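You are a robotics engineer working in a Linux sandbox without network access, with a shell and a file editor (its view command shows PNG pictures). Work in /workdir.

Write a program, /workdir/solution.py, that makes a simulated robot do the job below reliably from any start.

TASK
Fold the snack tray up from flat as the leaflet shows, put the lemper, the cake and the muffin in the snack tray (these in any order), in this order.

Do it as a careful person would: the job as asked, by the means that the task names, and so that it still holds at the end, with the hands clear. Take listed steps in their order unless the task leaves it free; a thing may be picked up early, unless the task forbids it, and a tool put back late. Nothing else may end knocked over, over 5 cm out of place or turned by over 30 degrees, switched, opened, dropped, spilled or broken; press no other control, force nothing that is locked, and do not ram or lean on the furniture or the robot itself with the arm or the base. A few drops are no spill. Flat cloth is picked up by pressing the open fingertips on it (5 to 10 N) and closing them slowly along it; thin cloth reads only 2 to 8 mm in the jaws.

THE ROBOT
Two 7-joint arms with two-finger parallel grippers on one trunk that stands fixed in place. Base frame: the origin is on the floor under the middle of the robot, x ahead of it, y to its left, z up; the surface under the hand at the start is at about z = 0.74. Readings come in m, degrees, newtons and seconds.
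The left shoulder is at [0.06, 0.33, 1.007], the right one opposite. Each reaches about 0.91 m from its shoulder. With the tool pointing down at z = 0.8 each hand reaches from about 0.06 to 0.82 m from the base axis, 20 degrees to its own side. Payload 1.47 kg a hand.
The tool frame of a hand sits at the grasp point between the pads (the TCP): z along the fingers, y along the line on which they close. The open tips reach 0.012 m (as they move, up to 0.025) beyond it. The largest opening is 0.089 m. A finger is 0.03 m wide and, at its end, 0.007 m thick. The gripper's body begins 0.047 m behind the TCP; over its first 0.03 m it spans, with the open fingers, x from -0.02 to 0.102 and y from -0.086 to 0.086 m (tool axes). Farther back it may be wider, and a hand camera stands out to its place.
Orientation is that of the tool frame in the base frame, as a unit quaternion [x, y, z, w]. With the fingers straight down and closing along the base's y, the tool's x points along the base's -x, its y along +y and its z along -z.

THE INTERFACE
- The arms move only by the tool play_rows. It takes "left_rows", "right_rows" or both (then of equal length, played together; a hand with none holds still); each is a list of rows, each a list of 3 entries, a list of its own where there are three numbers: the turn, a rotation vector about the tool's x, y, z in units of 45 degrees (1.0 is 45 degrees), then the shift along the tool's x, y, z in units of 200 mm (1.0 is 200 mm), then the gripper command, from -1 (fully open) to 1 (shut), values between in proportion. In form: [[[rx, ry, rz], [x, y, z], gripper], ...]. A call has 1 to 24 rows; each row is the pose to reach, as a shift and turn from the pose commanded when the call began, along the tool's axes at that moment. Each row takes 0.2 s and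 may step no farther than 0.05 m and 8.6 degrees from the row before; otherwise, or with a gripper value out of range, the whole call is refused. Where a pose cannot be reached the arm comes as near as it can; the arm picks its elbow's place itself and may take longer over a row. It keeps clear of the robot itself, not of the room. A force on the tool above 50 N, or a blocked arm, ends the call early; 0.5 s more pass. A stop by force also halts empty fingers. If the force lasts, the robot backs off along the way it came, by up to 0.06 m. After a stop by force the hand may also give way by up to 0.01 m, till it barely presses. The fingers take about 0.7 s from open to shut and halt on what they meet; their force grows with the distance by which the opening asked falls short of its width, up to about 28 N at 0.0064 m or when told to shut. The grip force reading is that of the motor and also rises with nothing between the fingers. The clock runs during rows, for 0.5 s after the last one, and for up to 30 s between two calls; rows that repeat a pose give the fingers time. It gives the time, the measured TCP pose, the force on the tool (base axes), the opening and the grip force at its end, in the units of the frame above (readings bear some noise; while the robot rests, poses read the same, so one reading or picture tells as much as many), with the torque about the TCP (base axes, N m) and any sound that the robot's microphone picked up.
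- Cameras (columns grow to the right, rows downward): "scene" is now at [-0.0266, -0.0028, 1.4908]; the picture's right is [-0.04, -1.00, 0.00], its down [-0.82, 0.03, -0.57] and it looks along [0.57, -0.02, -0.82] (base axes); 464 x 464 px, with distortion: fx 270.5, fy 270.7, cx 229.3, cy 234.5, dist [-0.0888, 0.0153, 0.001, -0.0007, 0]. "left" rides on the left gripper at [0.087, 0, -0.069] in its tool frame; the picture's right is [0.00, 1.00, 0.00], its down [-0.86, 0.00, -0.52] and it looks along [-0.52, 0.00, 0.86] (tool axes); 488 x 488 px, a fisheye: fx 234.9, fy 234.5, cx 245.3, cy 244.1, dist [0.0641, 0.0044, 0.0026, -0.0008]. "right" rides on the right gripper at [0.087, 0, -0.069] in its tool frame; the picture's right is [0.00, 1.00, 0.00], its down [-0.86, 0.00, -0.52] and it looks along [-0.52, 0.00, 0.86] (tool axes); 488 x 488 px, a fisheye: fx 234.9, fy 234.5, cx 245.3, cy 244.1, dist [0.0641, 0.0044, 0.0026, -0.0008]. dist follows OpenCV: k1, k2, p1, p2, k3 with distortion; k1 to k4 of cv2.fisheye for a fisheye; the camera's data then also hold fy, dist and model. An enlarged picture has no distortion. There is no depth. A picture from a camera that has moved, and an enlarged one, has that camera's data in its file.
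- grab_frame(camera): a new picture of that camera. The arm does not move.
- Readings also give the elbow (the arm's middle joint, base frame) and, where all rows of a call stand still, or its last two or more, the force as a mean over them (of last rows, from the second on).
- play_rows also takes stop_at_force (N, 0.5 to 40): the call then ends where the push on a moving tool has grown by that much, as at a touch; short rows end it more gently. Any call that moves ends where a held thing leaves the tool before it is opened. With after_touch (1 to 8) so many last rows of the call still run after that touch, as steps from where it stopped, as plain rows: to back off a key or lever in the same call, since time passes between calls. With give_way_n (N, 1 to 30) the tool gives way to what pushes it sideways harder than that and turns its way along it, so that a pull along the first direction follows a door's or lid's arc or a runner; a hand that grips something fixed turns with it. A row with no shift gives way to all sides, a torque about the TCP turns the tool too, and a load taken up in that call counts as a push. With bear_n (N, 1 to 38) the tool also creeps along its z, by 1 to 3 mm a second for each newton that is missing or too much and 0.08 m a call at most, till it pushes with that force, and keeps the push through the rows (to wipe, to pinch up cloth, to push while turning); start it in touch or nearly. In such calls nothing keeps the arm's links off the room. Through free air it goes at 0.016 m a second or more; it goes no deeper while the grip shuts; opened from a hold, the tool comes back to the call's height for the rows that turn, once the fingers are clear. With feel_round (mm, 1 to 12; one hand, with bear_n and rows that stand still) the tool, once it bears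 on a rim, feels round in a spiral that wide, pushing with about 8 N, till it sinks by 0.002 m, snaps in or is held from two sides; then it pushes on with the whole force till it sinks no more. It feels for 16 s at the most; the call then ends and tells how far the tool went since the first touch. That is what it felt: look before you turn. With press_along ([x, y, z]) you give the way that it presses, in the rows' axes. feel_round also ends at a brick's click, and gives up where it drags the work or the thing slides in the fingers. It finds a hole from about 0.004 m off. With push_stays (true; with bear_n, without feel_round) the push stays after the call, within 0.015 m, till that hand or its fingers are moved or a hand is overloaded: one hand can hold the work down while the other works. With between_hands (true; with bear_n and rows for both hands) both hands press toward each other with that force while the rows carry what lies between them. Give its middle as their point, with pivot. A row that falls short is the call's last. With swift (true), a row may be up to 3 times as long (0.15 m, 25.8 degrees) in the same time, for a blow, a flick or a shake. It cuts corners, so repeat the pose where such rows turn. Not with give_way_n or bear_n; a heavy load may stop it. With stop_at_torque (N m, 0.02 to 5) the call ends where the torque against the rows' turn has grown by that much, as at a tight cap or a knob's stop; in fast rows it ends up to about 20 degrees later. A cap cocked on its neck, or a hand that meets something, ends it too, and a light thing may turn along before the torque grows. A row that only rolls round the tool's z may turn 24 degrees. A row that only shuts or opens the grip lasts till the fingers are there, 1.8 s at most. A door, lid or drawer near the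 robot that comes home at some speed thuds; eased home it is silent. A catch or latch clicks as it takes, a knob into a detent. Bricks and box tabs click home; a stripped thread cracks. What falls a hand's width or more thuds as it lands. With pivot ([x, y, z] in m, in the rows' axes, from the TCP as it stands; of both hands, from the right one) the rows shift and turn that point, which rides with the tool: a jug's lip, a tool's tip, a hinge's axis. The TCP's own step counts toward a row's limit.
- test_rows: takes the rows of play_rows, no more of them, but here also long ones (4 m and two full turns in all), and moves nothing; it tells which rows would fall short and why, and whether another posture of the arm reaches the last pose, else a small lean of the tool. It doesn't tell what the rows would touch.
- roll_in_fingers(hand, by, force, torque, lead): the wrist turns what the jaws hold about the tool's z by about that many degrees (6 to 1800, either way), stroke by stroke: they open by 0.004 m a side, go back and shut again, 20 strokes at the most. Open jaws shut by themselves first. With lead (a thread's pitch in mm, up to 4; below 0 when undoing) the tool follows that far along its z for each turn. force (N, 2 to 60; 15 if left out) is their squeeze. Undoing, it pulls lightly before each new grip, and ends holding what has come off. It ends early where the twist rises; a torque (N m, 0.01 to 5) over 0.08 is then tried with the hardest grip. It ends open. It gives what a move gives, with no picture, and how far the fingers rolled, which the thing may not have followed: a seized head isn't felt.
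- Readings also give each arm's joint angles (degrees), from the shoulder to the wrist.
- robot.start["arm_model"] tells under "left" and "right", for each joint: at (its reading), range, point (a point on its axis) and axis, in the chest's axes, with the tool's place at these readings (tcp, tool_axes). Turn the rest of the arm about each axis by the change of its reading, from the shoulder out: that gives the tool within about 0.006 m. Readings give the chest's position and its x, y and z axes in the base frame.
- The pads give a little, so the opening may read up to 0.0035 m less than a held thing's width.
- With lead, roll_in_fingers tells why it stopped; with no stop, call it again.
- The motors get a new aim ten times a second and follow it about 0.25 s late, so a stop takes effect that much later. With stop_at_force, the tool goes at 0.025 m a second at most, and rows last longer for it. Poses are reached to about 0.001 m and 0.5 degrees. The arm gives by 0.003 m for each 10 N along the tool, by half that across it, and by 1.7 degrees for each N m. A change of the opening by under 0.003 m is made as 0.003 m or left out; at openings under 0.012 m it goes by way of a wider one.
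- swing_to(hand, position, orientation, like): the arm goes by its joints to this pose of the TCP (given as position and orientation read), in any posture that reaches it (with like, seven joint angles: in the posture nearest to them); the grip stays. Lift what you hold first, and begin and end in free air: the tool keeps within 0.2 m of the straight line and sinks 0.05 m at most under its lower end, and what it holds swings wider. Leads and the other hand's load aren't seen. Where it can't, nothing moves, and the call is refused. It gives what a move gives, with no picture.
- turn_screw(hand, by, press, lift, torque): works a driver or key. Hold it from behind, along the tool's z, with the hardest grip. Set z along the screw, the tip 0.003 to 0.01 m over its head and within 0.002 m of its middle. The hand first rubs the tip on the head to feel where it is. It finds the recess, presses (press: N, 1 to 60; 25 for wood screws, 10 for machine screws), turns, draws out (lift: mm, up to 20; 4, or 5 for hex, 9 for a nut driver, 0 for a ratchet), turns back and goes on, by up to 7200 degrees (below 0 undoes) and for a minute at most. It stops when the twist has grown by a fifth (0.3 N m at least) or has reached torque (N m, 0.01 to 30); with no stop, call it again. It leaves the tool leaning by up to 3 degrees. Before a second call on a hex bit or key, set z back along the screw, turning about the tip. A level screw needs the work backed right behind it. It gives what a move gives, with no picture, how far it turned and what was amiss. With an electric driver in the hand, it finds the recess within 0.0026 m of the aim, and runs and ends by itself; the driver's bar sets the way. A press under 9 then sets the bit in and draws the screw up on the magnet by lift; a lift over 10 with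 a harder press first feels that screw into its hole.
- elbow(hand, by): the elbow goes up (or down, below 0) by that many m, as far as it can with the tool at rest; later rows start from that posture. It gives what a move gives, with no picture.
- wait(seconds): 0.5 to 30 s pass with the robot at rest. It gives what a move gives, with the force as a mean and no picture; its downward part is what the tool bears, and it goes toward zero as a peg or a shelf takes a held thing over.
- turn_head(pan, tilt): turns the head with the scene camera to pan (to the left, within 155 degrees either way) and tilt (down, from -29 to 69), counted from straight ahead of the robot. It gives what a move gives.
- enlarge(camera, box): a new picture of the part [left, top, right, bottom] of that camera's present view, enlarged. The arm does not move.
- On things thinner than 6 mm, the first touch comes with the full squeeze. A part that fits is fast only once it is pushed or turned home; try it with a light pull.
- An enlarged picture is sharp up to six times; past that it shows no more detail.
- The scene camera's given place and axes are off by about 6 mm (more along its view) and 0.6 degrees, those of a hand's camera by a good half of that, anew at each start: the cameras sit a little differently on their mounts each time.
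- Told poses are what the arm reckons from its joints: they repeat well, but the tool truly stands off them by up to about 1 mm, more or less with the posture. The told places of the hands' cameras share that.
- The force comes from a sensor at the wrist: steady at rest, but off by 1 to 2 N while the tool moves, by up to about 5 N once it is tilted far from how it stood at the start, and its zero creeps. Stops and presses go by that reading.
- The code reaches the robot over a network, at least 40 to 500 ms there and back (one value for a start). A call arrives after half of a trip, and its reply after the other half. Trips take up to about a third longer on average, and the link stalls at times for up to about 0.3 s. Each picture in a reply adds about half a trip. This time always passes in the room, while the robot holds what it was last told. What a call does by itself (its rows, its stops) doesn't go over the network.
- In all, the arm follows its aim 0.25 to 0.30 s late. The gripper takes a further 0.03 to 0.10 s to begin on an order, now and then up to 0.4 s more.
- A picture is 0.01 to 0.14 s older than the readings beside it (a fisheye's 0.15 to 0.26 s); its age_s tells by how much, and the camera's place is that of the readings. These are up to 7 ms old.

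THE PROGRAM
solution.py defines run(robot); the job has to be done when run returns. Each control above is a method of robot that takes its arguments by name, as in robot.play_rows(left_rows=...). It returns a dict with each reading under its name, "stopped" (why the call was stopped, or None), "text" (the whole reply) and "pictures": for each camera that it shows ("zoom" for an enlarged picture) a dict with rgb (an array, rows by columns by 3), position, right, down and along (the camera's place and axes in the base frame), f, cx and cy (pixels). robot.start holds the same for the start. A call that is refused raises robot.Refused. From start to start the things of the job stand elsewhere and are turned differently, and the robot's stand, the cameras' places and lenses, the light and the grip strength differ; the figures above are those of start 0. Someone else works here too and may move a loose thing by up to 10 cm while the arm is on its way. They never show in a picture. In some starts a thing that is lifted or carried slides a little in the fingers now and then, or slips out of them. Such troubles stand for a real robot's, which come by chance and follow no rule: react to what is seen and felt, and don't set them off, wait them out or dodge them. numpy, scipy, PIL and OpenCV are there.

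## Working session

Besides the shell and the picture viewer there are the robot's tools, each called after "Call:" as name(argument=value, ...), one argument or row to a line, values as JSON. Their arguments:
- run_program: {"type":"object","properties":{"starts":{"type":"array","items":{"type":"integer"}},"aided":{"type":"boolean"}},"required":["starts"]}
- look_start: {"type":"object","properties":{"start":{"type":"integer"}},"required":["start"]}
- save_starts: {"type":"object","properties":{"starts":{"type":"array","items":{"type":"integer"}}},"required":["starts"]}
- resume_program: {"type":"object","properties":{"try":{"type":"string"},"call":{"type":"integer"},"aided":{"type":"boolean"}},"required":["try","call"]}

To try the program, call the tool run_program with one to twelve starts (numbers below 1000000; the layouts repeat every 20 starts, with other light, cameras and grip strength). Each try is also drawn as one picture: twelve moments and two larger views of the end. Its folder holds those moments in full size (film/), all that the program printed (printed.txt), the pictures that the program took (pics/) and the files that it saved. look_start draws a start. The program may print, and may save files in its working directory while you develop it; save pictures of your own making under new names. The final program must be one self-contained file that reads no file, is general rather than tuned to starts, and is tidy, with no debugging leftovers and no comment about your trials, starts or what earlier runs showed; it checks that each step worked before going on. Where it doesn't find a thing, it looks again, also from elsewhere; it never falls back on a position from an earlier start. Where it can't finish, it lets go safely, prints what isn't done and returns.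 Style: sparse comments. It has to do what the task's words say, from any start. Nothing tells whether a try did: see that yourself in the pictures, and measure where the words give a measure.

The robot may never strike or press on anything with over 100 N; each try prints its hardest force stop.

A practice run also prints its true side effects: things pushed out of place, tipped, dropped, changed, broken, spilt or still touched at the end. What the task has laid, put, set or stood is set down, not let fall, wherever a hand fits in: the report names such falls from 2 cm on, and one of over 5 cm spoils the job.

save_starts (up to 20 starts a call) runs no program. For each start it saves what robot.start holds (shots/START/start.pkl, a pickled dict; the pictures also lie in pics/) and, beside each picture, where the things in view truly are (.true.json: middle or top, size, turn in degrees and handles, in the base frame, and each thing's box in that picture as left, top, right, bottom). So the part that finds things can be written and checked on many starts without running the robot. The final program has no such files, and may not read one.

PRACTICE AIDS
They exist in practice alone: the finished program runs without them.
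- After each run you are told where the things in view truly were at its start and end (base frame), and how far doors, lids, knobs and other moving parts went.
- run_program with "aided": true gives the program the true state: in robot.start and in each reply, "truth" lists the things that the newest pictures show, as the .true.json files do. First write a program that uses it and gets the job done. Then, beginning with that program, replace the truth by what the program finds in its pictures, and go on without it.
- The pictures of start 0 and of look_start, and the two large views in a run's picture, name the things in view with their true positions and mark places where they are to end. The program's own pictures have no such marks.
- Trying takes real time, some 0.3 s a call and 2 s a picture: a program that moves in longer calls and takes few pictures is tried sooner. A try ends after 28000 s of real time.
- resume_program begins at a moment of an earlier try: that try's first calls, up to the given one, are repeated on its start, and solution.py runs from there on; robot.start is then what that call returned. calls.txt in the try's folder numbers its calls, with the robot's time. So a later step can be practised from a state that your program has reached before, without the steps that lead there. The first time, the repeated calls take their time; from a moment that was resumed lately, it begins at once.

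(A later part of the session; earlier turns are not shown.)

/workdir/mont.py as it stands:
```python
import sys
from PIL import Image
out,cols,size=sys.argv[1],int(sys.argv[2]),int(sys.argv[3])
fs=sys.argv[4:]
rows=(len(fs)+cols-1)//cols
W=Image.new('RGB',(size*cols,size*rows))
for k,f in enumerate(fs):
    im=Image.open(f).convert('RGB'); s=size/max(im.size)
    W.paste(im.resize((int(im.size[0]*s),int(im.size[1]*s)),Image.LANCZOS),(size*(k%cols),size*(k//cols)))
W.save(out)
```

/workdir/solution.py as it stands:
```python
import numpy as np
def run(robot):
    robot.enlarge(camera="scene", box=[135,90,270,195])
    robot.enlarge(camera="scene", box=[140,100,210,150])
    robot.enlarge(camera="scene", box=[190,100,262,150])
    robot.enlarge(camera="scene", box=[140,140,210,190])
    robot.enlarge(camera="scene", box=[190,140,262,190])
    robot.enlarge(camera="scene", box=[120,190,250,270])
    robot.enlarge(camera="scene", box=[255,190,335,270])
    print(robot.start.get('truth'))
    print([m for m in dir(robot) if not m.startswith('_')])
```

View /workdir/v/a.png

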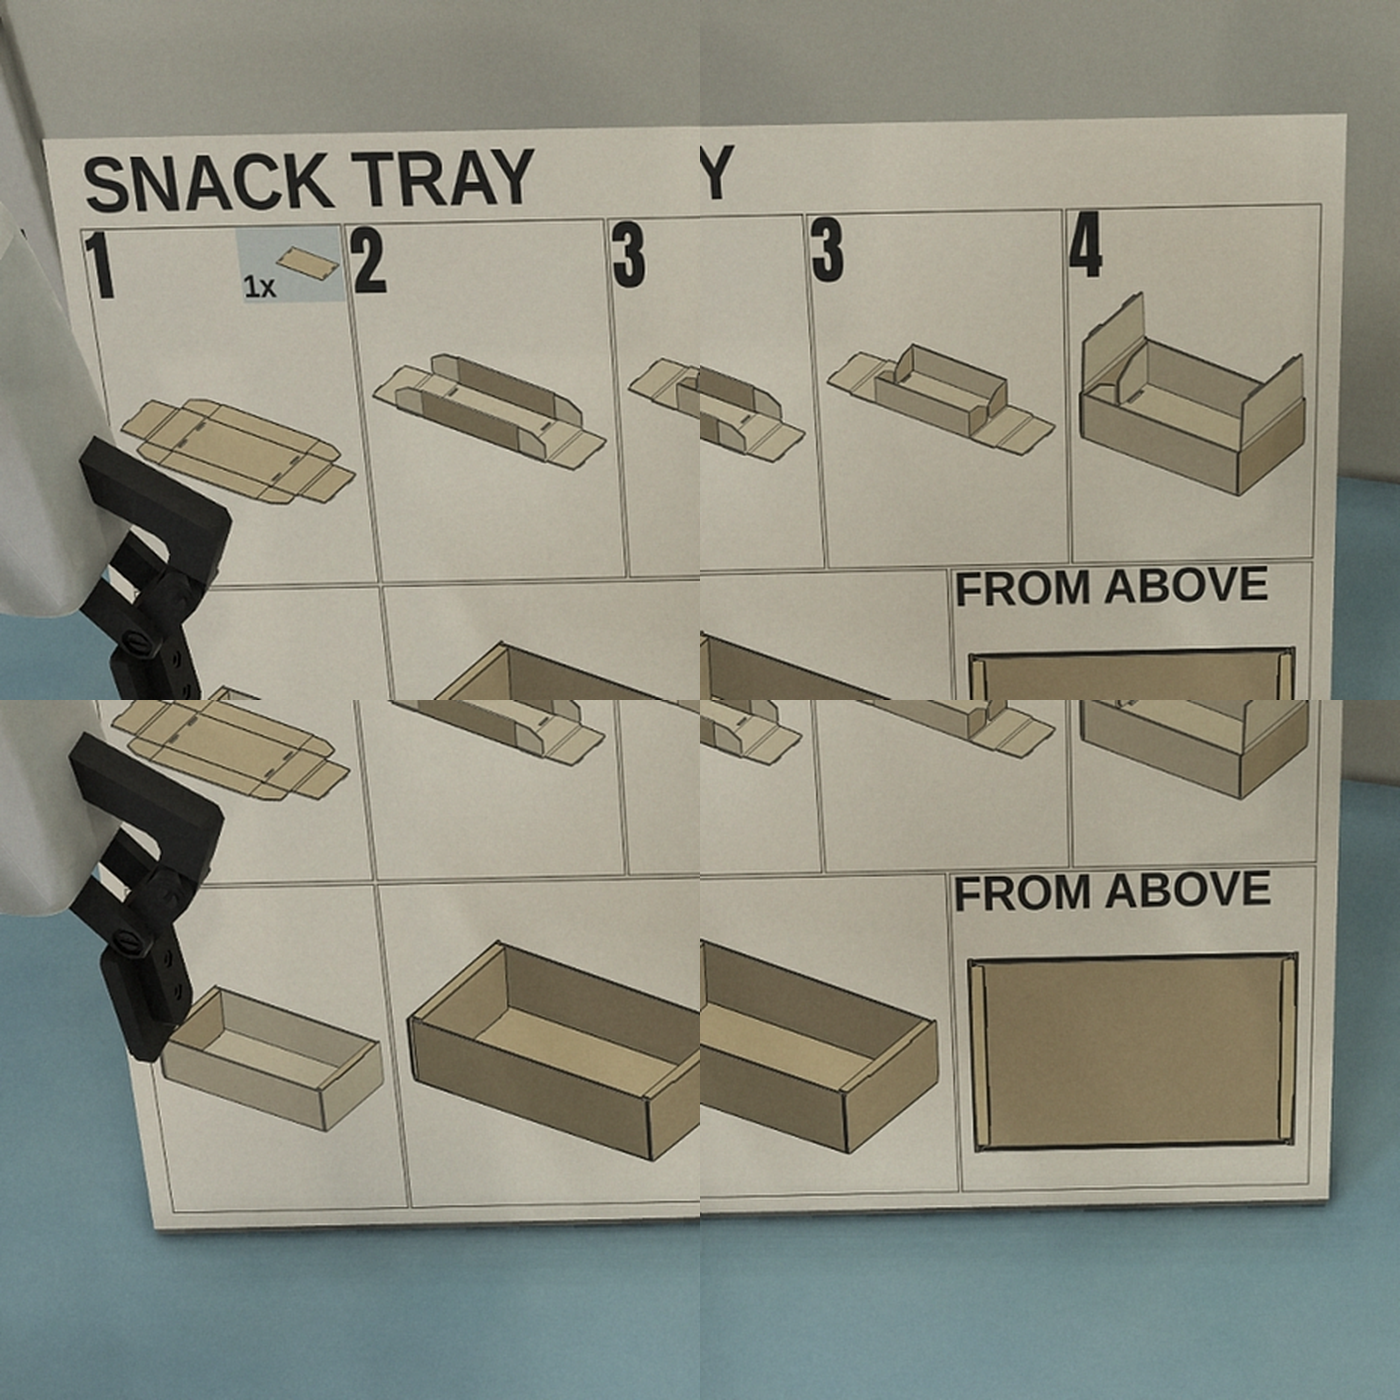

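View /workdir/v/b.png

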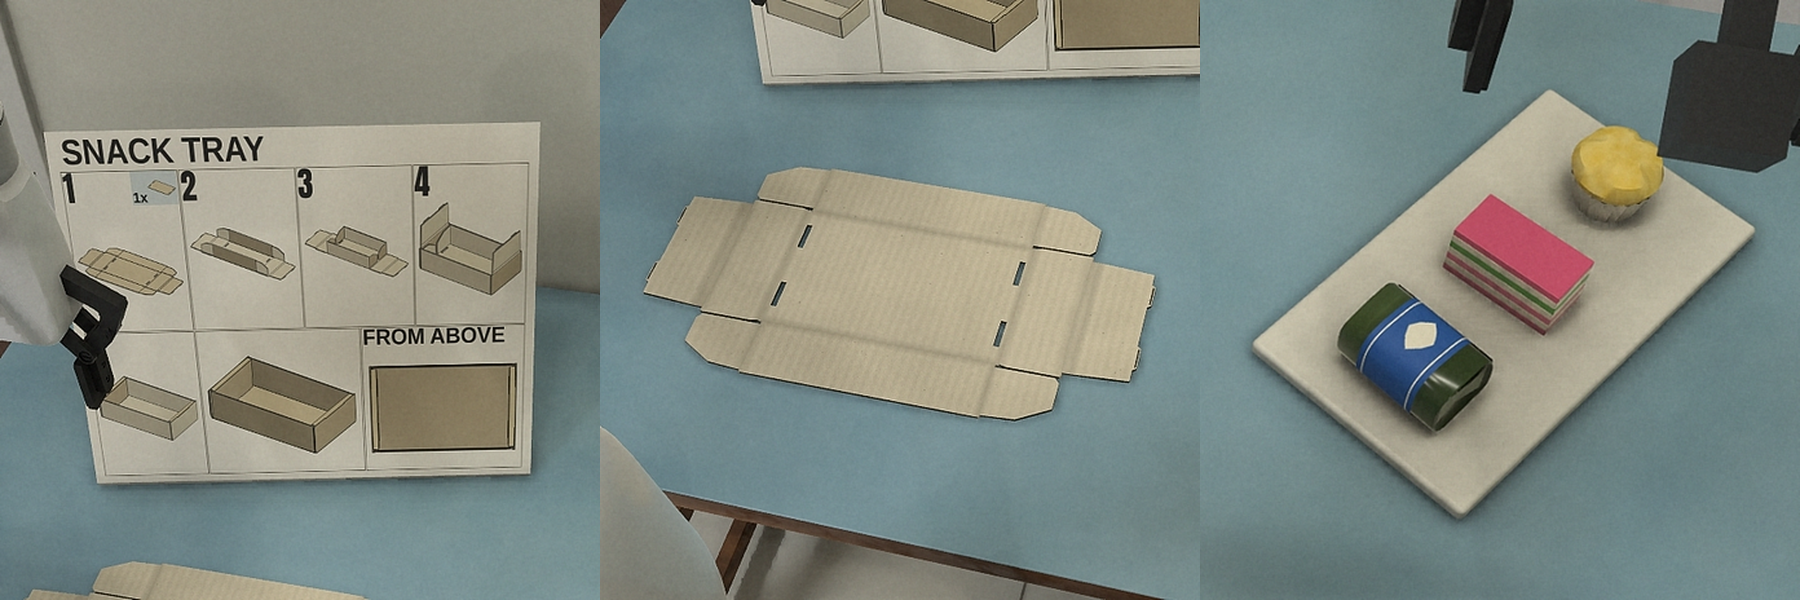

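```bash
cd /workdir; cat > lib.py <<'EOF'
import time
import numpy as np
from scipy.spatial.transform import Rotation as Rot

UP = np.array([0.0, 0.0, 1.0])
def unit(v):
    v = np.asarray(v, float); return v / np.linalg.norm(v)
def frame(z, x):
    z = unit(z); x = np.asarray(x, float); x = unit(x - z * (x @ z))
    return np.column_stack([x, np.cross(z, x), z])
def rot(axis, deg):
    return Rot.from_rotvec(unit(axis) * np.radians(deg)).as_matrix()
def hdir(deg):
    a = np.radians(deg); return np.array([np.cos(a), np.sin(a), 0.0])
def gcmd(w):
    return float(np.clip(1 - 2 * w / 0.089, -1, 1))

class Bot:
    def __init__(s, robot):
        s.r = robot; s.last = robot.start; s.p = {}; s.R = {}; s.g = {}; s.T = {}
        for h in ('left', 'right'):
            s.sync(h); w = s.last[h + '_gripper_width']
            s.g[h] = 1.0 if w < 0.003 else (-1.0 if w > 0.087 else gcmd(w))
        s.note(robot.start)
    def note(s, rep):
        if 'left_position' in rep: s.last = rep
        tr = rep.get('truth')
        if tr:
            for t in (tr['things'] if isinstance(tr, dict) else tr): s.T[t['name']] = t
            s.seen = [t['name'] for t in (tr['things'] if isinstance(tr, dict) else tr)]
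        return rep
    def pose(s, h):
        return np.array(s.last[h + '_position']), Rot.from_quat(s.last[h + '_orientation']).as_matrix()
    def sync(s, h):
        s.p[h], s.R[h] = s.pose(h)
    def rows(s, h, poses):
        p0, R0 = s.p[h], s.R[h]
        return [[(Rot.from_matrix(R0.T @ R).as_rotvec(degrees=True) / 45).tolist(), (R0.T @ (p - p0) / 0.2).tolist(), float(g)] for p, R, g in poses]
    def play(s, plan, **kw):
        n = max(len(v) for v in plan.values())
        plan = {h: v + [v[-1]] * (n - len(v)) for h, v in plan.items()}
        for i in range(0, n, 24):
            part = {h: v[i:i + 24] for h, v in plan.items()}
            rep = s.note(s.r.play_rows(**{h + '_rows': s.rows(h, v) for h, v in part.items()}, **kw))
            for h, v in part.items():
                s.p[h], s.R[h], s.g[h] = v[-1]
                if rep['stopped'] or kw.get('bear_n') or kw.get('give_way_n'): s.sync(h)
            if rep['stopped']: break
        return rep
    def path(s, h, way, step=0.04, turn=7.5):
        out = []; p0, R0, g0 = s.p[h], s.R[h], s.g[h]
        for w in way:
            p, R, g = (list(w) + [None, None])[:3]
            p = p0 if p is None else np.asarray(p, float); R = R0 if R is None else R; g = g0 if g is None else g
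            rv = Rot.from_matrix(R0.T @ R).as_rotvec()
            n = max(1, int(np.ceil(max(np.linalg.norm(p - p0) / step, np.degrees(np.linalg.norm(rv)) / turn) - 1e-6)))
            out += [(p0 + (p - p0) * k / n, R0 @ Rot.from_rotvec(rv * k / n).as_matrix(), g) for k in range(1, n + 1)]
            p0, R0, g0 = p, R, g
        return out
    def go(s, h, *way, step=0.04, turn=7.5, **kw):
        return s.play({h: s.path(h, way, step, turn)}, **kw)
    def show(s, tag, *hands):
        r = s.last
        for h in hands or ('left', 'right'):
            p, R = s.pose(h)
            print(f"{tag} t={r['time_s']} {h[0]} p={np.round(p,4)} err={np.round((p-s.p[h])*1000,1)} aerr={np.degrees(Rot.from_matrix(R.T@s.R[h]).magnitude()):.1f} F={r[h+'_force']} w={r[h+'_gripper_width']} stop={r['stopped']}")
    def zoom(s, cam, p, half, pic=None):
        pic = pic or s.r.grab_frame(camera=cam)['pictures'][cam]
        c = project(pic, np.asarray(p)[None])[0]
        d = np.linalg.norm(np.asarray(p) - pic['position']); k = half / d * pic['f']
        n = pic['rgb'].shape[0]
        c = np.clip(c, k, n - k)
        return s.note(s.r.enlarge(camera=cam, box=[int(c[0] - k), int(c[1] - k), int(c[0] + k), int(c[1] + k)]))

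def project(pic, P):
    d = np.asarray(P, float) - pic['position']
    x, y, z = d @ pic['right'], d @ pic['down'], d @ pic['along']
    model = pic.get('model')
    if model == 'fisheye':
        r = np.hypot(x, y) + 1e-12; t = np.arctan2(r, z); k = pic['dist']
        m = t * (1 + k[0] * t**2 + k[1] * t**4 + k[2] * t**6 + k[3] * t**8) / r
        a, b = x * m, y * m
    else:
        a, b = x / z, y / z
        if model:
            k1, k2, p1, p2, k3 = pic['dist']; r2 = a * a + b * b
            m = 1 + k1 * r2 + k2 * r2**2 + k3 * r2**3
            a, b = a * m + 2 * p1 * a * b + p2 * (r2 + 2 * a * a), b * m + p1 * (r2 + 2 * b * b) + 2 * p2 * a * b
    return np.stack([pic['cx'] + pic['f'] * a, pic['cy'] + pic.get('fy', pic['f']) * b], -1)
EOF
cat > e.py <<'EOF'
def run(robot):
    b = Bot(robot)
    t0=time.time()
    D = frame(-UP, [-1,0,0])
    rep = b.go('left', ([0.40,0.30,0.90], D))
    print(rep['text']); print(rep.keys(), list(rep['pictures']), time.time()-t0)
    b.note(robot.grab_frame(camera='left'))
    robot.enlarge(camera='left', box=[0,120,244,364])
    robot.enlarge(camera='left', box=[244,120,488,364])
    # right hand horizontal, shown to the scene camera
    b.go('left', ([0.40,0.42,1.0], D))
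    R1 = frame([0,1,0],[-0.6,0,-0.8])
    b.go('right', ([0.35,0.0,1.05], frame([0,1,0],[-0.8,0,-0.6])))
    b.show('r')
    sc = robot.grab_frame(camera='scene')['pictures']['scene']
    v = unit(np.array([0.35,0,1.05])-sc['position'])
    b.go('right', ([0.35,0.0,1.05], frame([0,1,0],v)))
    b.show('r')
    b.zoom('scene',[0.35,-0.05,1.05],0.12,sc)
    b.go('right', (None,None,1.0))
    b.show('r')
    b.zoom('scene',[0.35,-0.05,1.05],0.12,sc)
    b.zoom('scene',[0.35,0.0,1.05],0.05,sc)
    b.go('right', ([0.35,0.0,1.05], frame([0,1,0],np.cross(v,[0,1,0])*np.sign(-np.cross(v,[0,1,0])[0]))))
    b.show('r')
    b.zoom('scene',[0.35,-0.05,1.05],0.14,sc)
    b.zoom('scene',[0.35,0.0,1.05],0.05,sc)
    # touch table and card
    for g in (1.0,-1.0):
        for xy in ([0.33,0.15],[0.455,0.30]):
            b.go('left', ([*xy,0.85], D, g), ([*xy,0.78], D, g))
            rep=b.go('left', ([*xy,0.745], D, g), step=0.002, stop_at_force=3)
            b.show(f'touch {g} {xy}','left'); 
            print(rep['text'][:300] if g>0 else '')
            b.go('left', ([*xy,0.85], D, g))
    print(time.time()-t0)
EOF
cat lib.py e.py > solution.py
```

```text
(no output)
```

Call:
run_program(
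  starts=[14],
  aided=true,
)

```text
start 14: the program ran to its end; ended at 48 s after 27 calls; force stops 0; side effects: none; picture: runs/003_start14/film.png
truly, at the start (base frame, m): snack tray middle [0.455, 0.299, 0.741], turned -89.0 degrees; lemper middle [0.469, -0.061, 0.766], turned -36.0 degrees; snack tray inside top [0.459, 0.299, 0.743], turned -89.0 degrees; cake middle [0.534, -0.105, 0.765], turned -121.0 degrees; muffin middle [0.598, -0.147, 0.767], turned -124.0 degrees; snack tray left back ear middle [0.533, 0.419, 0.741], turned to 0.0 degrees (shut 90.0, open 0.0); snack tray left outer wall middle [0.453, 0.421, 0.741], turned to 0.0 degrees (shut 90.0, open 0.0); snack tray left wall top middle [0.453, 0.449, 0.741], turned to -0.0 degrees (shut 90.0, open 0.0); snack tray left inner wall middle [0.453, 0.475, 0.741], turned to -0.0 degrees (shut 90.0, open 0.0); snack tray back wall middle [0.535, 0.3, 0.741], turned to -0.0 degrees (shut 90.0, open 0.0); snack tray left front ear middle [0.374, 0.417, 0.741], turned to -0.0 degrees (shut 90.0, open 0.0); snack tray front wall middle [0.374, 0.298, 0.741], turned to -0.0 degrees (shut 90.0, open 0.0); tray leaflet middle [0.784, 0.312, 0.873], turned -76.0 degrees; snack tray right back ear middle [0.535, 0.18, 0.741], turned to -0.0 degrees (shut 90.0, open 0.0); snack tray right outer wall middle [0.456, 0.176, 0.741], turned to 0.0 degrees (shut 90.0, open 0.0); cake board middle [0.534, -0.105, 0.744], turned -124.0 degrees
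truly, at the end (base frame, m): snack tray middle [0.455, 0.299, 0.741], turned -89.0 degrees; lemper middle [0.469, -0.061, 0.766], turned -36.0 degrees; snack tray inside top [0.459, 0.299, 0.743], turned -89.0 degrees; cake middle [0.534, -0.105, 0.765], turned -121.0 degrees; muffin middle [0.598, -0.147, 0.767], turned -124.0 degrees; snack tray back wall middle [0.535, 0.3, 0.742], turned to 0.0 degrees (shut 90.0, open 0.0); snack tray front wall middle [0.374, 0.298, 0.742], turned to 0.0 degrees (shut 90.0, open 0.0); snack tray left outer wall middle [0.453, 0.421, 0.742], turned to 0.0 degrees (shut 90.0, open 0.0); snack tray right outer wall middle [0.456, 0.176, 0.742], turned to 0.0 degrees (shut 90.0, open 0.0); snack tray left back ear middle [0.533, 0.419, 0.742], turned to 0.0 degrees (shut 90.0, open 0.0); snack tray right back ear middle [0.535, 0.18, 0.742], turned to 0.0 degrees (shut 90.0, open 0.0); snack tray left front ear middle [0.374, 0.417, 0.742], turned to 0.0 degrees (shut 90.0, open 0.0); snack tray right front ear middle [0.377, 0.178, 0.742], turned to 0.0 degrees (shut 90.0, open 0.0); snack tray left wall top middle [0.453, 0.449, 0.742], turned to -0.0 degrees (shut 90.0, open 0.0); snack tray right wall top middle [0.456, 0.149, 0.742], turned to -0.0 degrees (shut 90.0, open 0.0); snack tray left inner wall middle [0.453, 0.475, 0.742], turned to -0.0 degrees (shut 90.0, open 0.0)
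truly, parts that move: snack tray left back ear turns from 90 (shut) to 0 (open) degrees: 0 at the start, 0 to 0 on the way, 0 at the end; snack tray left outer wall turns from 90 (shut) to 0 (open) degrees: 0 at the start, 0 to 0 on the way, 0 at the end; snack tray left wall top turns from 90 (shut) to 0 (open) degrees: -0 at the start, -0 to -0 on the way, -0 at the end; snack tray left inner wall turns from 90 (shut) to 0 (open) degrees: -0 at the start, -0 to -0 on the way, -0 at the end; snack tray back wall turns from 90 (shut) to 0 (open) degrees: -0 at the start, -0 to -0 on the way, 0 at the end; snack tray left front ear turns from 90 (shut) to 0 (open) degrees: -0 at the start, -0 to -0 on the way, 0 at the end; snack tray front wall turns from 90 (shut) to 0 (open) degrees: -0 at the start, -0 to -0 on the way, 0 at the end; snack tray right back ear turns from 90 (shut) to 0 (open) degrees: -0 at the start, -0 to -0 on the way, 0 at the end
[-0.3, -0.1, 0.0] w=0.0888 stop=None
r t=8.6 r p=[3.5010e-01 3.0000e-04 1.0496e+00] err=[ 0.1  0.3 -0.4] aerr=0.2 F=[-2.0, 3.0, 2.7] w=0.0888 stop=None
r t=11.0 l p=[0.4001 0.4206 0.9996] err=[ 0.1  0.6 -0.4] aerr=0.0 F=[-0.4, 0.0, 0.1] w=0.0888 stop=None
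r t=11.0 r p=[0.3493 0.0014 1.051 ] err=[-0.7  1.4  1. ] aerr=65.2 F=[-2.4, 3.0, 2.7] w=0.0888 stop=None
r t=13.2 l p=[0.4001 0.4206 0.9996] err=[ 0.1  0.6 -0.4] aerr=0.0 F=[-0.2, -0.1, 0.1] w=0.0888 stop=None
r t=13.2 r p=[0.3489 0.0015 1.051 ] err=[-1.1  1.5  1. ] aerr=65.3 F=[-2.5, 2.9, 2.8] w=0.0 stop=None
r t=17.5 l p=[0.4001 0.4206 0.9996] err=[ 0.1  0.6 -0.4] aerr=0.0 F=[-0.3, 0.1, 0.0] w=0.0888 stop=None
r t=17.5 r p=[0.3493 0.0018 1.0513] err=[-0.7  1.8  1.3] aerr=65.3 F=[-2.2, 3.0, 2.6] w=0.0 stop=None
touch 1.0 [0.33, 0.15] t=24.3 l p=[0.3301 0.1503 0.7642] err=[0. 0. 0.] aerr=0.0 F=[-0.4, -0.1, 0.8] w=0.0 stop=stopped in row 10 (left hand): the force on the tool changed by as much as was asked; the commanded pose now lies on the row's line, as far along as the tool got
time_s: 24.3
left_position: [0.3301, 0.1503, 0.7642]
left_orientation: [-0.001, 1.0, 0.0, 0.0]
left_force: [-0.4, -0.1, 0.8]
left_moment: [0.02, -0.03, 0.0]
left_gripper_width: 0.0
left_grip_force: 22.4
left_joint angles: [-51.1, -40.8, 94.0, 153.2, 65.2, 45.9, 167.8]
left_elbow: [-0.021, 0.1461, 1.
touch 1.0 [0.455, 0.3] t=30.7 l p=[0.4555 0.2997 0.7674] err=[0. 0. 0.] aerr=0.0 F=[-0.1, -0.5, 0.6] w=0.0 stop=stopped in row 9 (left hand): the force on the tool changed by as much as was asked; the commanded pose now lies on the row's line, as far along as the tool got
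time_s: 30.7
left_position: [0.4555, 0.2997, 0.7674]
left_orientation: [-0.001, 1.0, 0.0, 0.0]
left_force: [-0.1, -0.5, 0.6]
left_moment: [0.07, -0.01, 0.0]
left_gripper_width: 0.0
left_grip_force: 22.7
left_joint angles: [-103.3, -29.1, 111.6, 141.0, 47.7, 37.7, 150.1]
left_elbow: [0.144, 0.1861, 1
touch -1.0 [0.33, 0.15] t=38.8 l p=[0.3291 0.1505 0.7522] err=[0. 0. 0.] aerr=0.0 F=[-0.1, -0.1, 1.0] w=0.0888 stop=stopped in row 16 (left hand): the force on the tool changed by as much as was asked; the commanded pose now lies on the row's line, as far along as the tool got

touch -1.0 [0.455, 0.3] t=46.5 l p=[0.4547 0.3009 0.7552] err=[0. 0. 0.] aerr=0.0 F=[-0.1, -0.1, 1.1] w=0.0888 stop=stopped in row 15 (left hand): the force on the tool changed by as much as was asked; the commanded pose now lies on the row's line, as far along as the tool got

40.276259660720825
```

```bash
cd /workdir; R=runs/003_start14; head -30 $R/printed.txt; ls $R/pics/*.png; python3 mont.py v/a.png 3 600 $R/pics/*zoom.png $(ls $R/pics/*left.png | tail -1)
```

```text
time_s: 1.8
left_position: [0.4001, 0.3003, 0.8993]
left_orientation: [0.0, 1.0, 0.001, 0.001]
left_force: [-0.3, 0.4, 0.3]
left_moment: [-0.06, -0.04, 0.0]
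left_gripper_width: 0.0888
left_grip_force: 0.1
left_joint angles: [-21.3, -22.0, 25.8, 148.5, 11.8, 52.0, 175.6]
left_elbow: [0.007, 0.285, 1.2959]
right_position: [0.3822, -0.0874, 1.0722]
right_orientation: [0.001, 1.0, 0.0, 0.0]
right_force: [-0.3, -0.1, 0.0]
right_moment: [0.02, -0.03, 0.0]
right_gripper_width: 0.0888
right_grip_force: 0.0
right_joint angles: [45.7, -14.8, -7.6, 114.9, -2.0, 79.8, -141.1]
right_elbow: [0.0481, -0.3519, 1.304]
left joints allow a turn about the tool's z of: [360.0, -40.0]
chest position: [0.0001, 0.0, 1.0068]
chest axes: [[1.0, 0.0, 0.0001], [0.0, 1.0, 0.0], [-0.0001, 0.0, 1.0]]
head pan, tilt: [12.9, 56.0]
dict_keys(['stopped', 'text', 'time_s', 'left_position', 'left_orientation', 'left_force', 'left_moment', 'left_gripper_width', 'left_grip_force', 'left_joint angles', 'left_elbow', 'right_position', 'right_orientation', 'right_force', 'right_moment', 'right_gripper_width', 'right_grip_force', 'right_joint angles', 'right_elbow', "left joints allow a turn about the tool's z of", 'chest position', 'chest axes', 'head pan, tilt', 'truth', 'pictures']) [] 1.088963508605957
r t=8.6 l p=[0.4001 0.4206 0.9995] err=[ 0.1  0.6 -0.5] aerr=0.0 F=[-0.3, -0.1, 0.0] w=0.0888 stop=None
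r t=8.6 r p=[3.5010e-01 3.0000e-04 1.0496e+00] err=[ 0.1  0.3 -0.4] aerr=0.2 F=[-2.0, 3.0, 2.7] w=0.0888 stop=None
r t=11.0 l p=[0.4001 0.4206 0.9996] err=[ 0.1  0.6 -0.4] aerr=0.0 F=[-0.4, 0.0, 0.1] w=0.0888 stop=None
r t=11.0 r p=[0.3493 0.0014 1.051 ] err=[-0.7  1.4  1. ] aerr=65.2 F=[-2.4, 3.0, 2.7] w=0.0888 stop=None
r t=13.2 l p=[0.4001 0.4206 0.9996] err=[ 0.1  0.6 -0.4] aerr=0.0 F=[-0.2, -0.1, 0.1] w=0.0888 stop=None
r t=13.2 r p=[0.3489 0.0015 1.051 ] err=[-1.1  1.5  1. ] aerr=65.3 F=[-2.5, 2.9, 2.8] w=0.0 stop=None
r t=17.5 l p=[0.4001 0.4206 0.9996] err=[ 0.1  0.6 -0.4] aerr=0.0 F=[-0.3, 0.1, 0.0] w=0.0888 stop=None
r t=17.5 r p=[0.3493 0.0018 1.0513] err=[-0.7  1.8  1.3] aerr=65.3 F=[-2.2, 3.0, 2.6] w=0.0 stop=None
runs/003_start14/pics/000_left.png
runs/003_start14/pics/000_right.png
runs/003_start14/pics/000_scene.png
runs/003_start14/pics/002_left.png
runs/003_start14/pics/003_zoom.png
runs/003_start14/pics/004_zoom.png
runs/003_start14/pics/008_scene.png
runs/003_start14/pics/010_zoom.png
runs/003_start14/pics/012_zoom.png
runs/003_start14/pics/013_zoom.png
runs/003_start14/pics/016_zoom.png
runs/003_start14/pics/017_zoom.png
```

View /workdir/v/a.png

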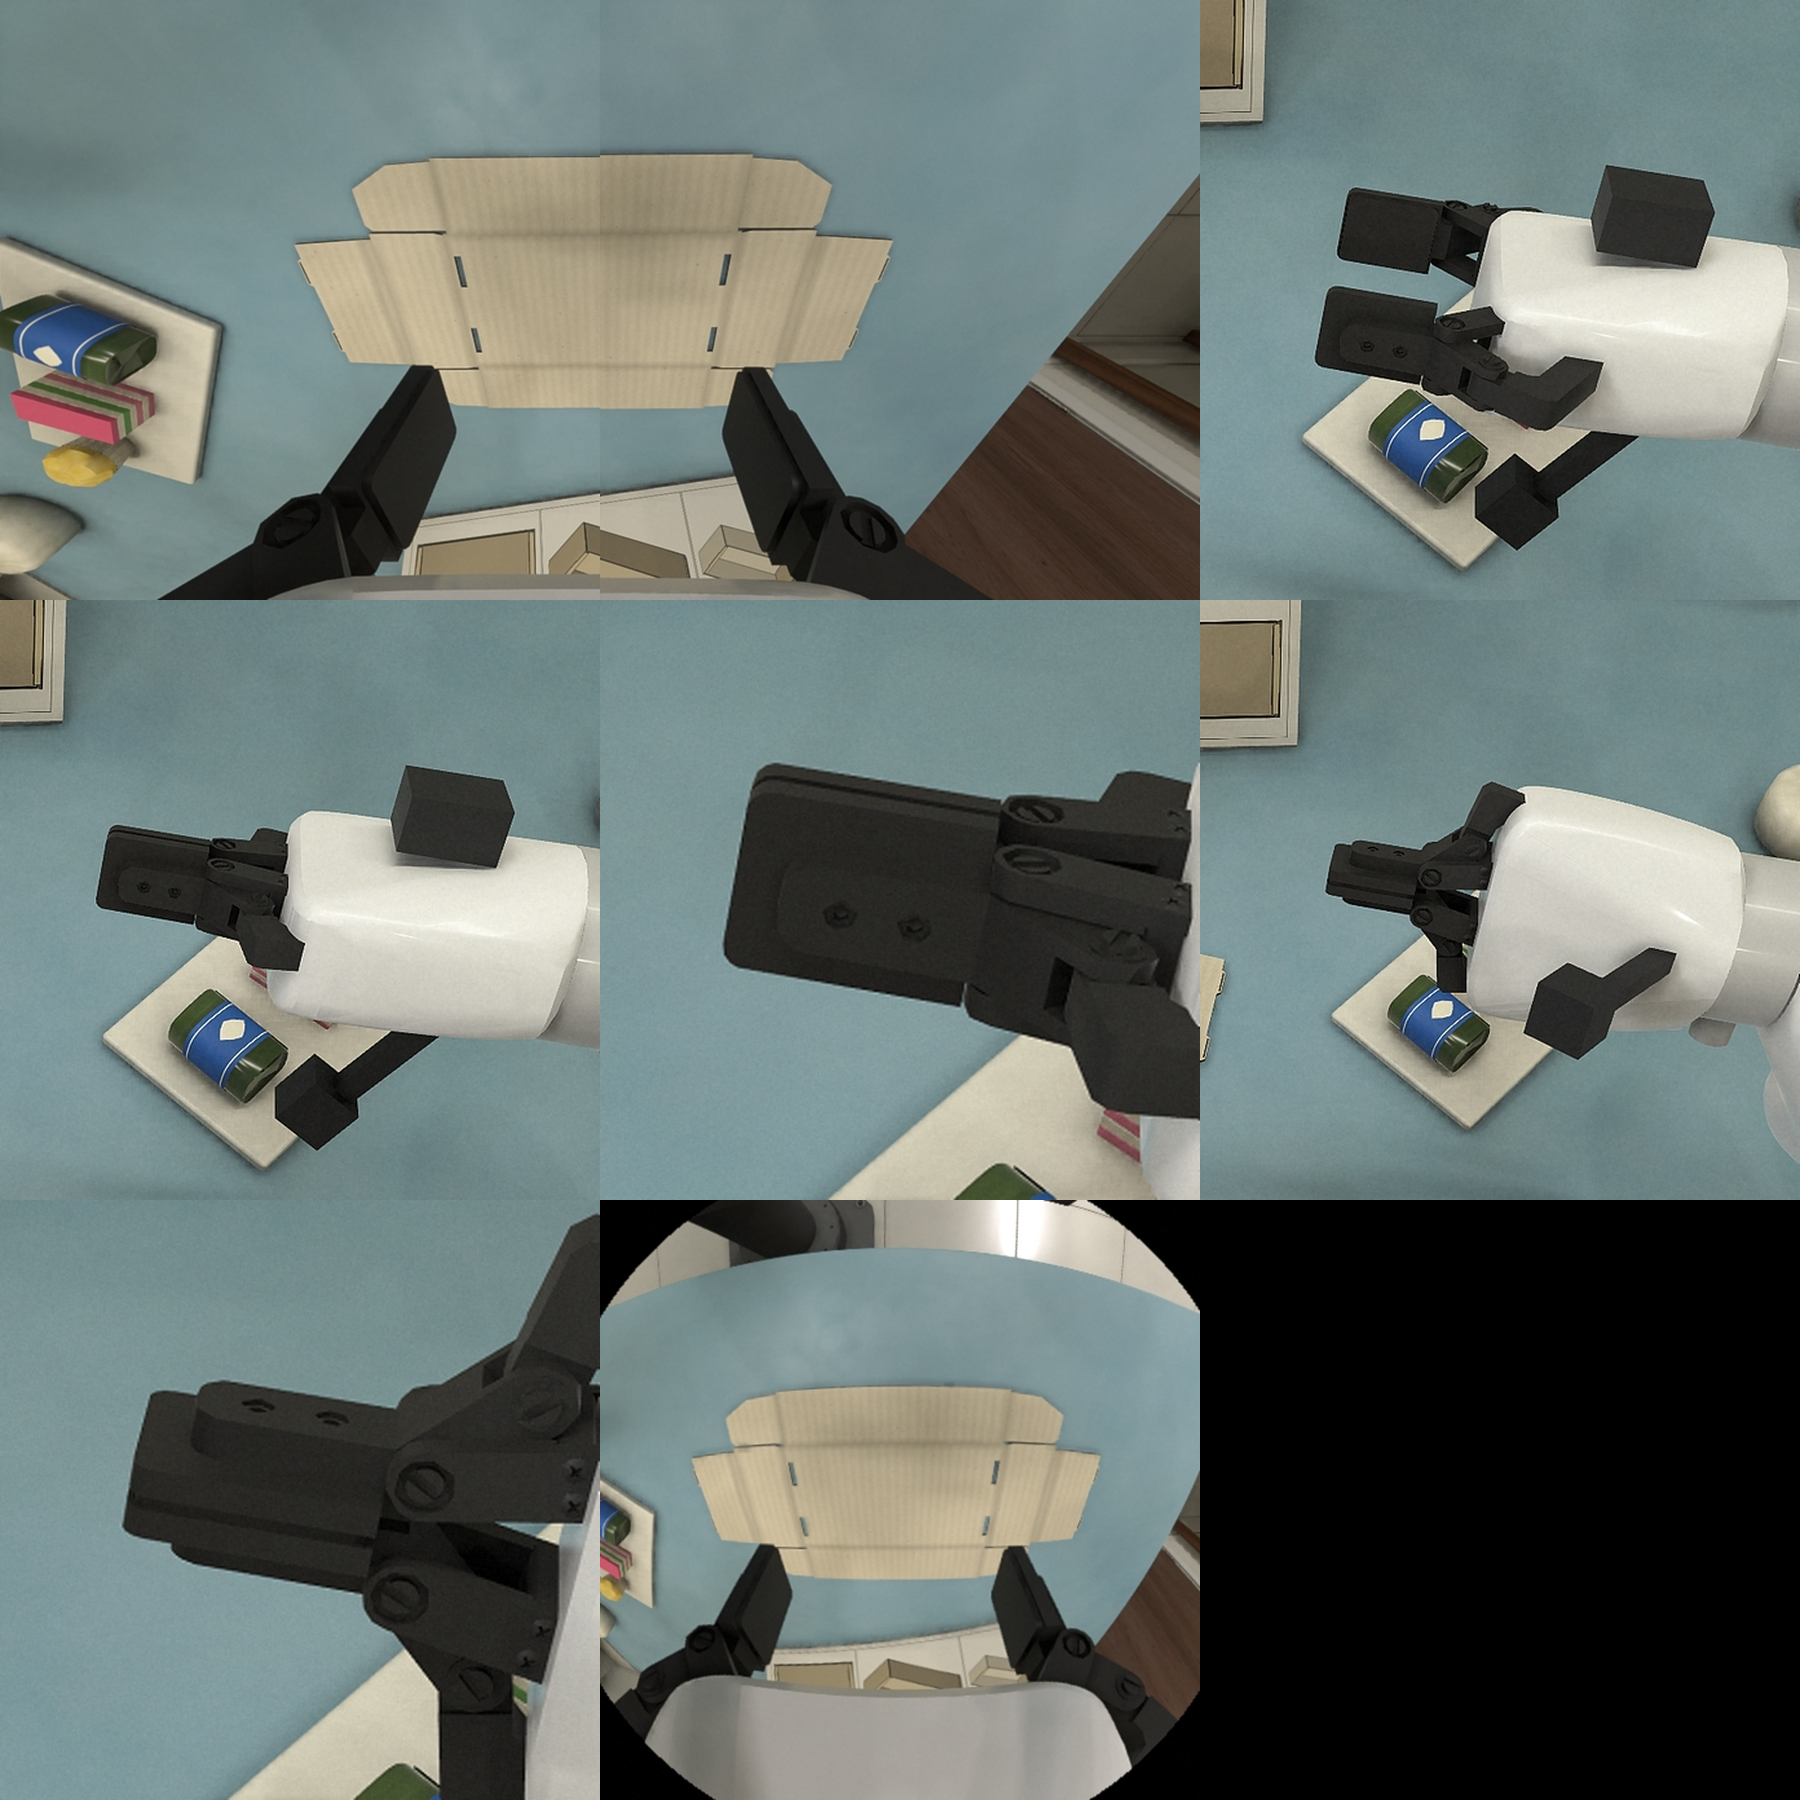

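View /workdir/runs/003_start14/film.png

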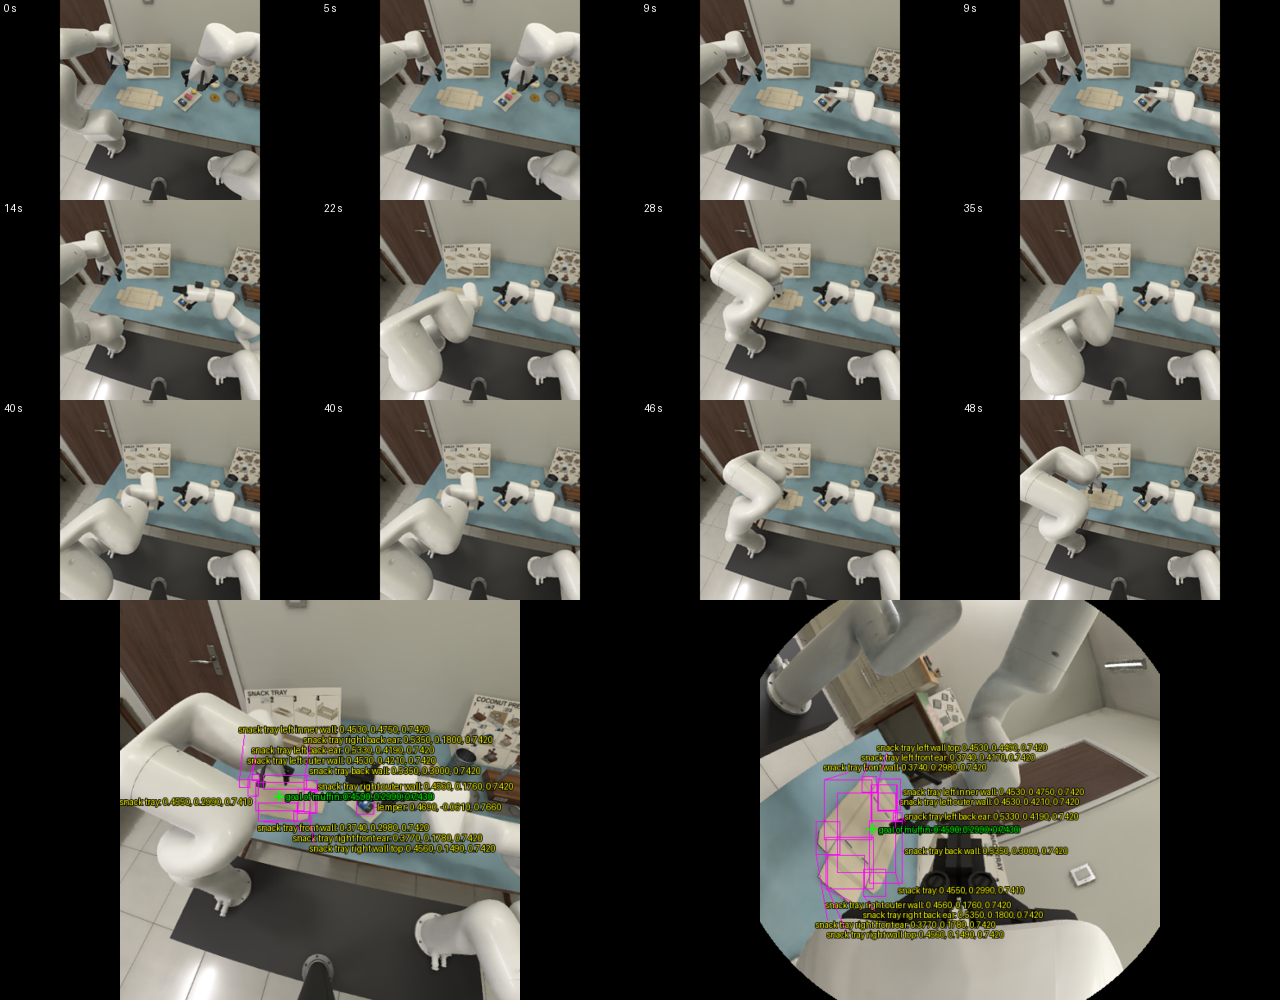

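```bash
cd /workdir; cat >> lib.py <<'EOF'

def tipz(w):
    return 0.0242 if w < 0.01 else 0.0122

class Tray:
    def __init__(s, c, yaw):
        s.c = np.array([c[0], c[1], 0.74]); s.u = hdir(yaw); s.v = hdir(yaw + 90)
    def __call__(s, u, v, z):
        return s.c + s.u * u + s.v * v + UP * z
    def d(s, u, v, z=0):
        return s.u * u + s.v * v + UP * z

def true_tray(b):
    T = b.T['snack tray']; yaw = T['yaw']
    P = [(t['pivot'], t['axis']) for n, t in b.T.items() if 'pivot' in t and n.endswith(('front wall', 'back wall'))]
    if P:
        a = np.array(P[0][1]); y2 = np.degrees(np.arctan2(a[1], a[0])); yaw += ((y2 - yaw + 90) % 180 - 90) * 0.6
    if np.sin(np.radians(yaw)) < 0: yaw += 180
    return Tray(T['centre'], yaw)

def angles(b, tag=''):
    T = b.T['snack tray']
    print(tag, f"t={b.last['time_s']}", T['centre'], T['yaw'], T['tilt'], ' '.join(''.join(w[0] for w in n.split()[2:]) + f"={t['now']:.0f}" for n, t in sorted(b.T.items()) if 'now' in t and n in b.seen))

def tipped(p, R, L=0.0242):
    return (np.asarray(p) - R[:, 2] * L, R)
EOF
cat > e.py <<'EOF'
def run(robot):
    b = Bot(robot); T = true_tray(b); angles(b,'start')
    # u ~ +y, v ~ -x (toward robot)
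    RH = rot(T.v, 30) @ frame(-UP, T.v)
    if (RH[:,2] @ T.u) > 0: RH = rot(T.v, -30) @ frame(-UP, T.v)
    b.go('left', (*tipped(T(0.07,-0.02,0.08), RH), 1.0), tipped(T(0.07,-0.02,0.015), RH))
    b.go('left', tipped(T(0.07,-0.02,-0.003), RH), step=0.002, stop_at_force=3); b.show('touch','left')
    b.go('left', (b.p['left']-UP*0.003,)); b.show('press','left')
    RW = frame(-UP, -T.u)
    b.go('right', (*tipped(T(-0.06,0.125,0.15), RW), 1.0), tipped(T(-0.06,0.125,0.01), RW)); b.show('w','right')
    b.go('right', tipped(T(-0.06,0.125,-0.003), RW), step=0.002, stop_at_force=2); b.show('table','right')
    b.go('right', (b.p['right']+UP*0.0007,))
    b.go('right', (b.p['right']-T.v*0.02,), step=0.001, stop_at_force=3); b.show('edge')
    p0 = b.p['right'].copy(); print('edge v', (p0-T.c)@T.v)
    L = 0.048
    for th in (5,10,20,30,45):
        a=np.radians(th)
        b.go('right', (p0 - T.v*(L*(1-np.cos(a))+0.001) + UP*min(L*np.sin(a),0.015),), step=0.003); b.show(f'arc {th}','right'); angles(b)
    sc=robot.grab_frame(camera='scene'); b.note(sc); angles(b,'pic')
    b.zoom('scene', T(0,0,0), 0.2, sc['pictures']['scene'])
    for v,z in ((0.078,0.025),(0.0665,0.025),(0.055,0.03),(0.04,0.025),(0.03,0.015)):
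        b.go('right', tipped(T(-0.06,v,z), RW), step=0.005); b.show(f'push {v}','right'); angles(b)
        b.go('right', tipped(T(-0.06,0.095,z), RW), step=0.01); angles(b,'   released')
        b.note(robot.wait(seconds=5)); angles(b,'   5s')
    b.note(robot.wait(seconds=30)); angles(b,'   30s')
    b.note(robot.wait(seconds=30)); angles(b,'   30s')
    b.zoom('scene', T(0,0,0), 0.2); angles(b,'pic')
EOF
cat lib.py e.py > solution.py
```

```text
(no output)
```

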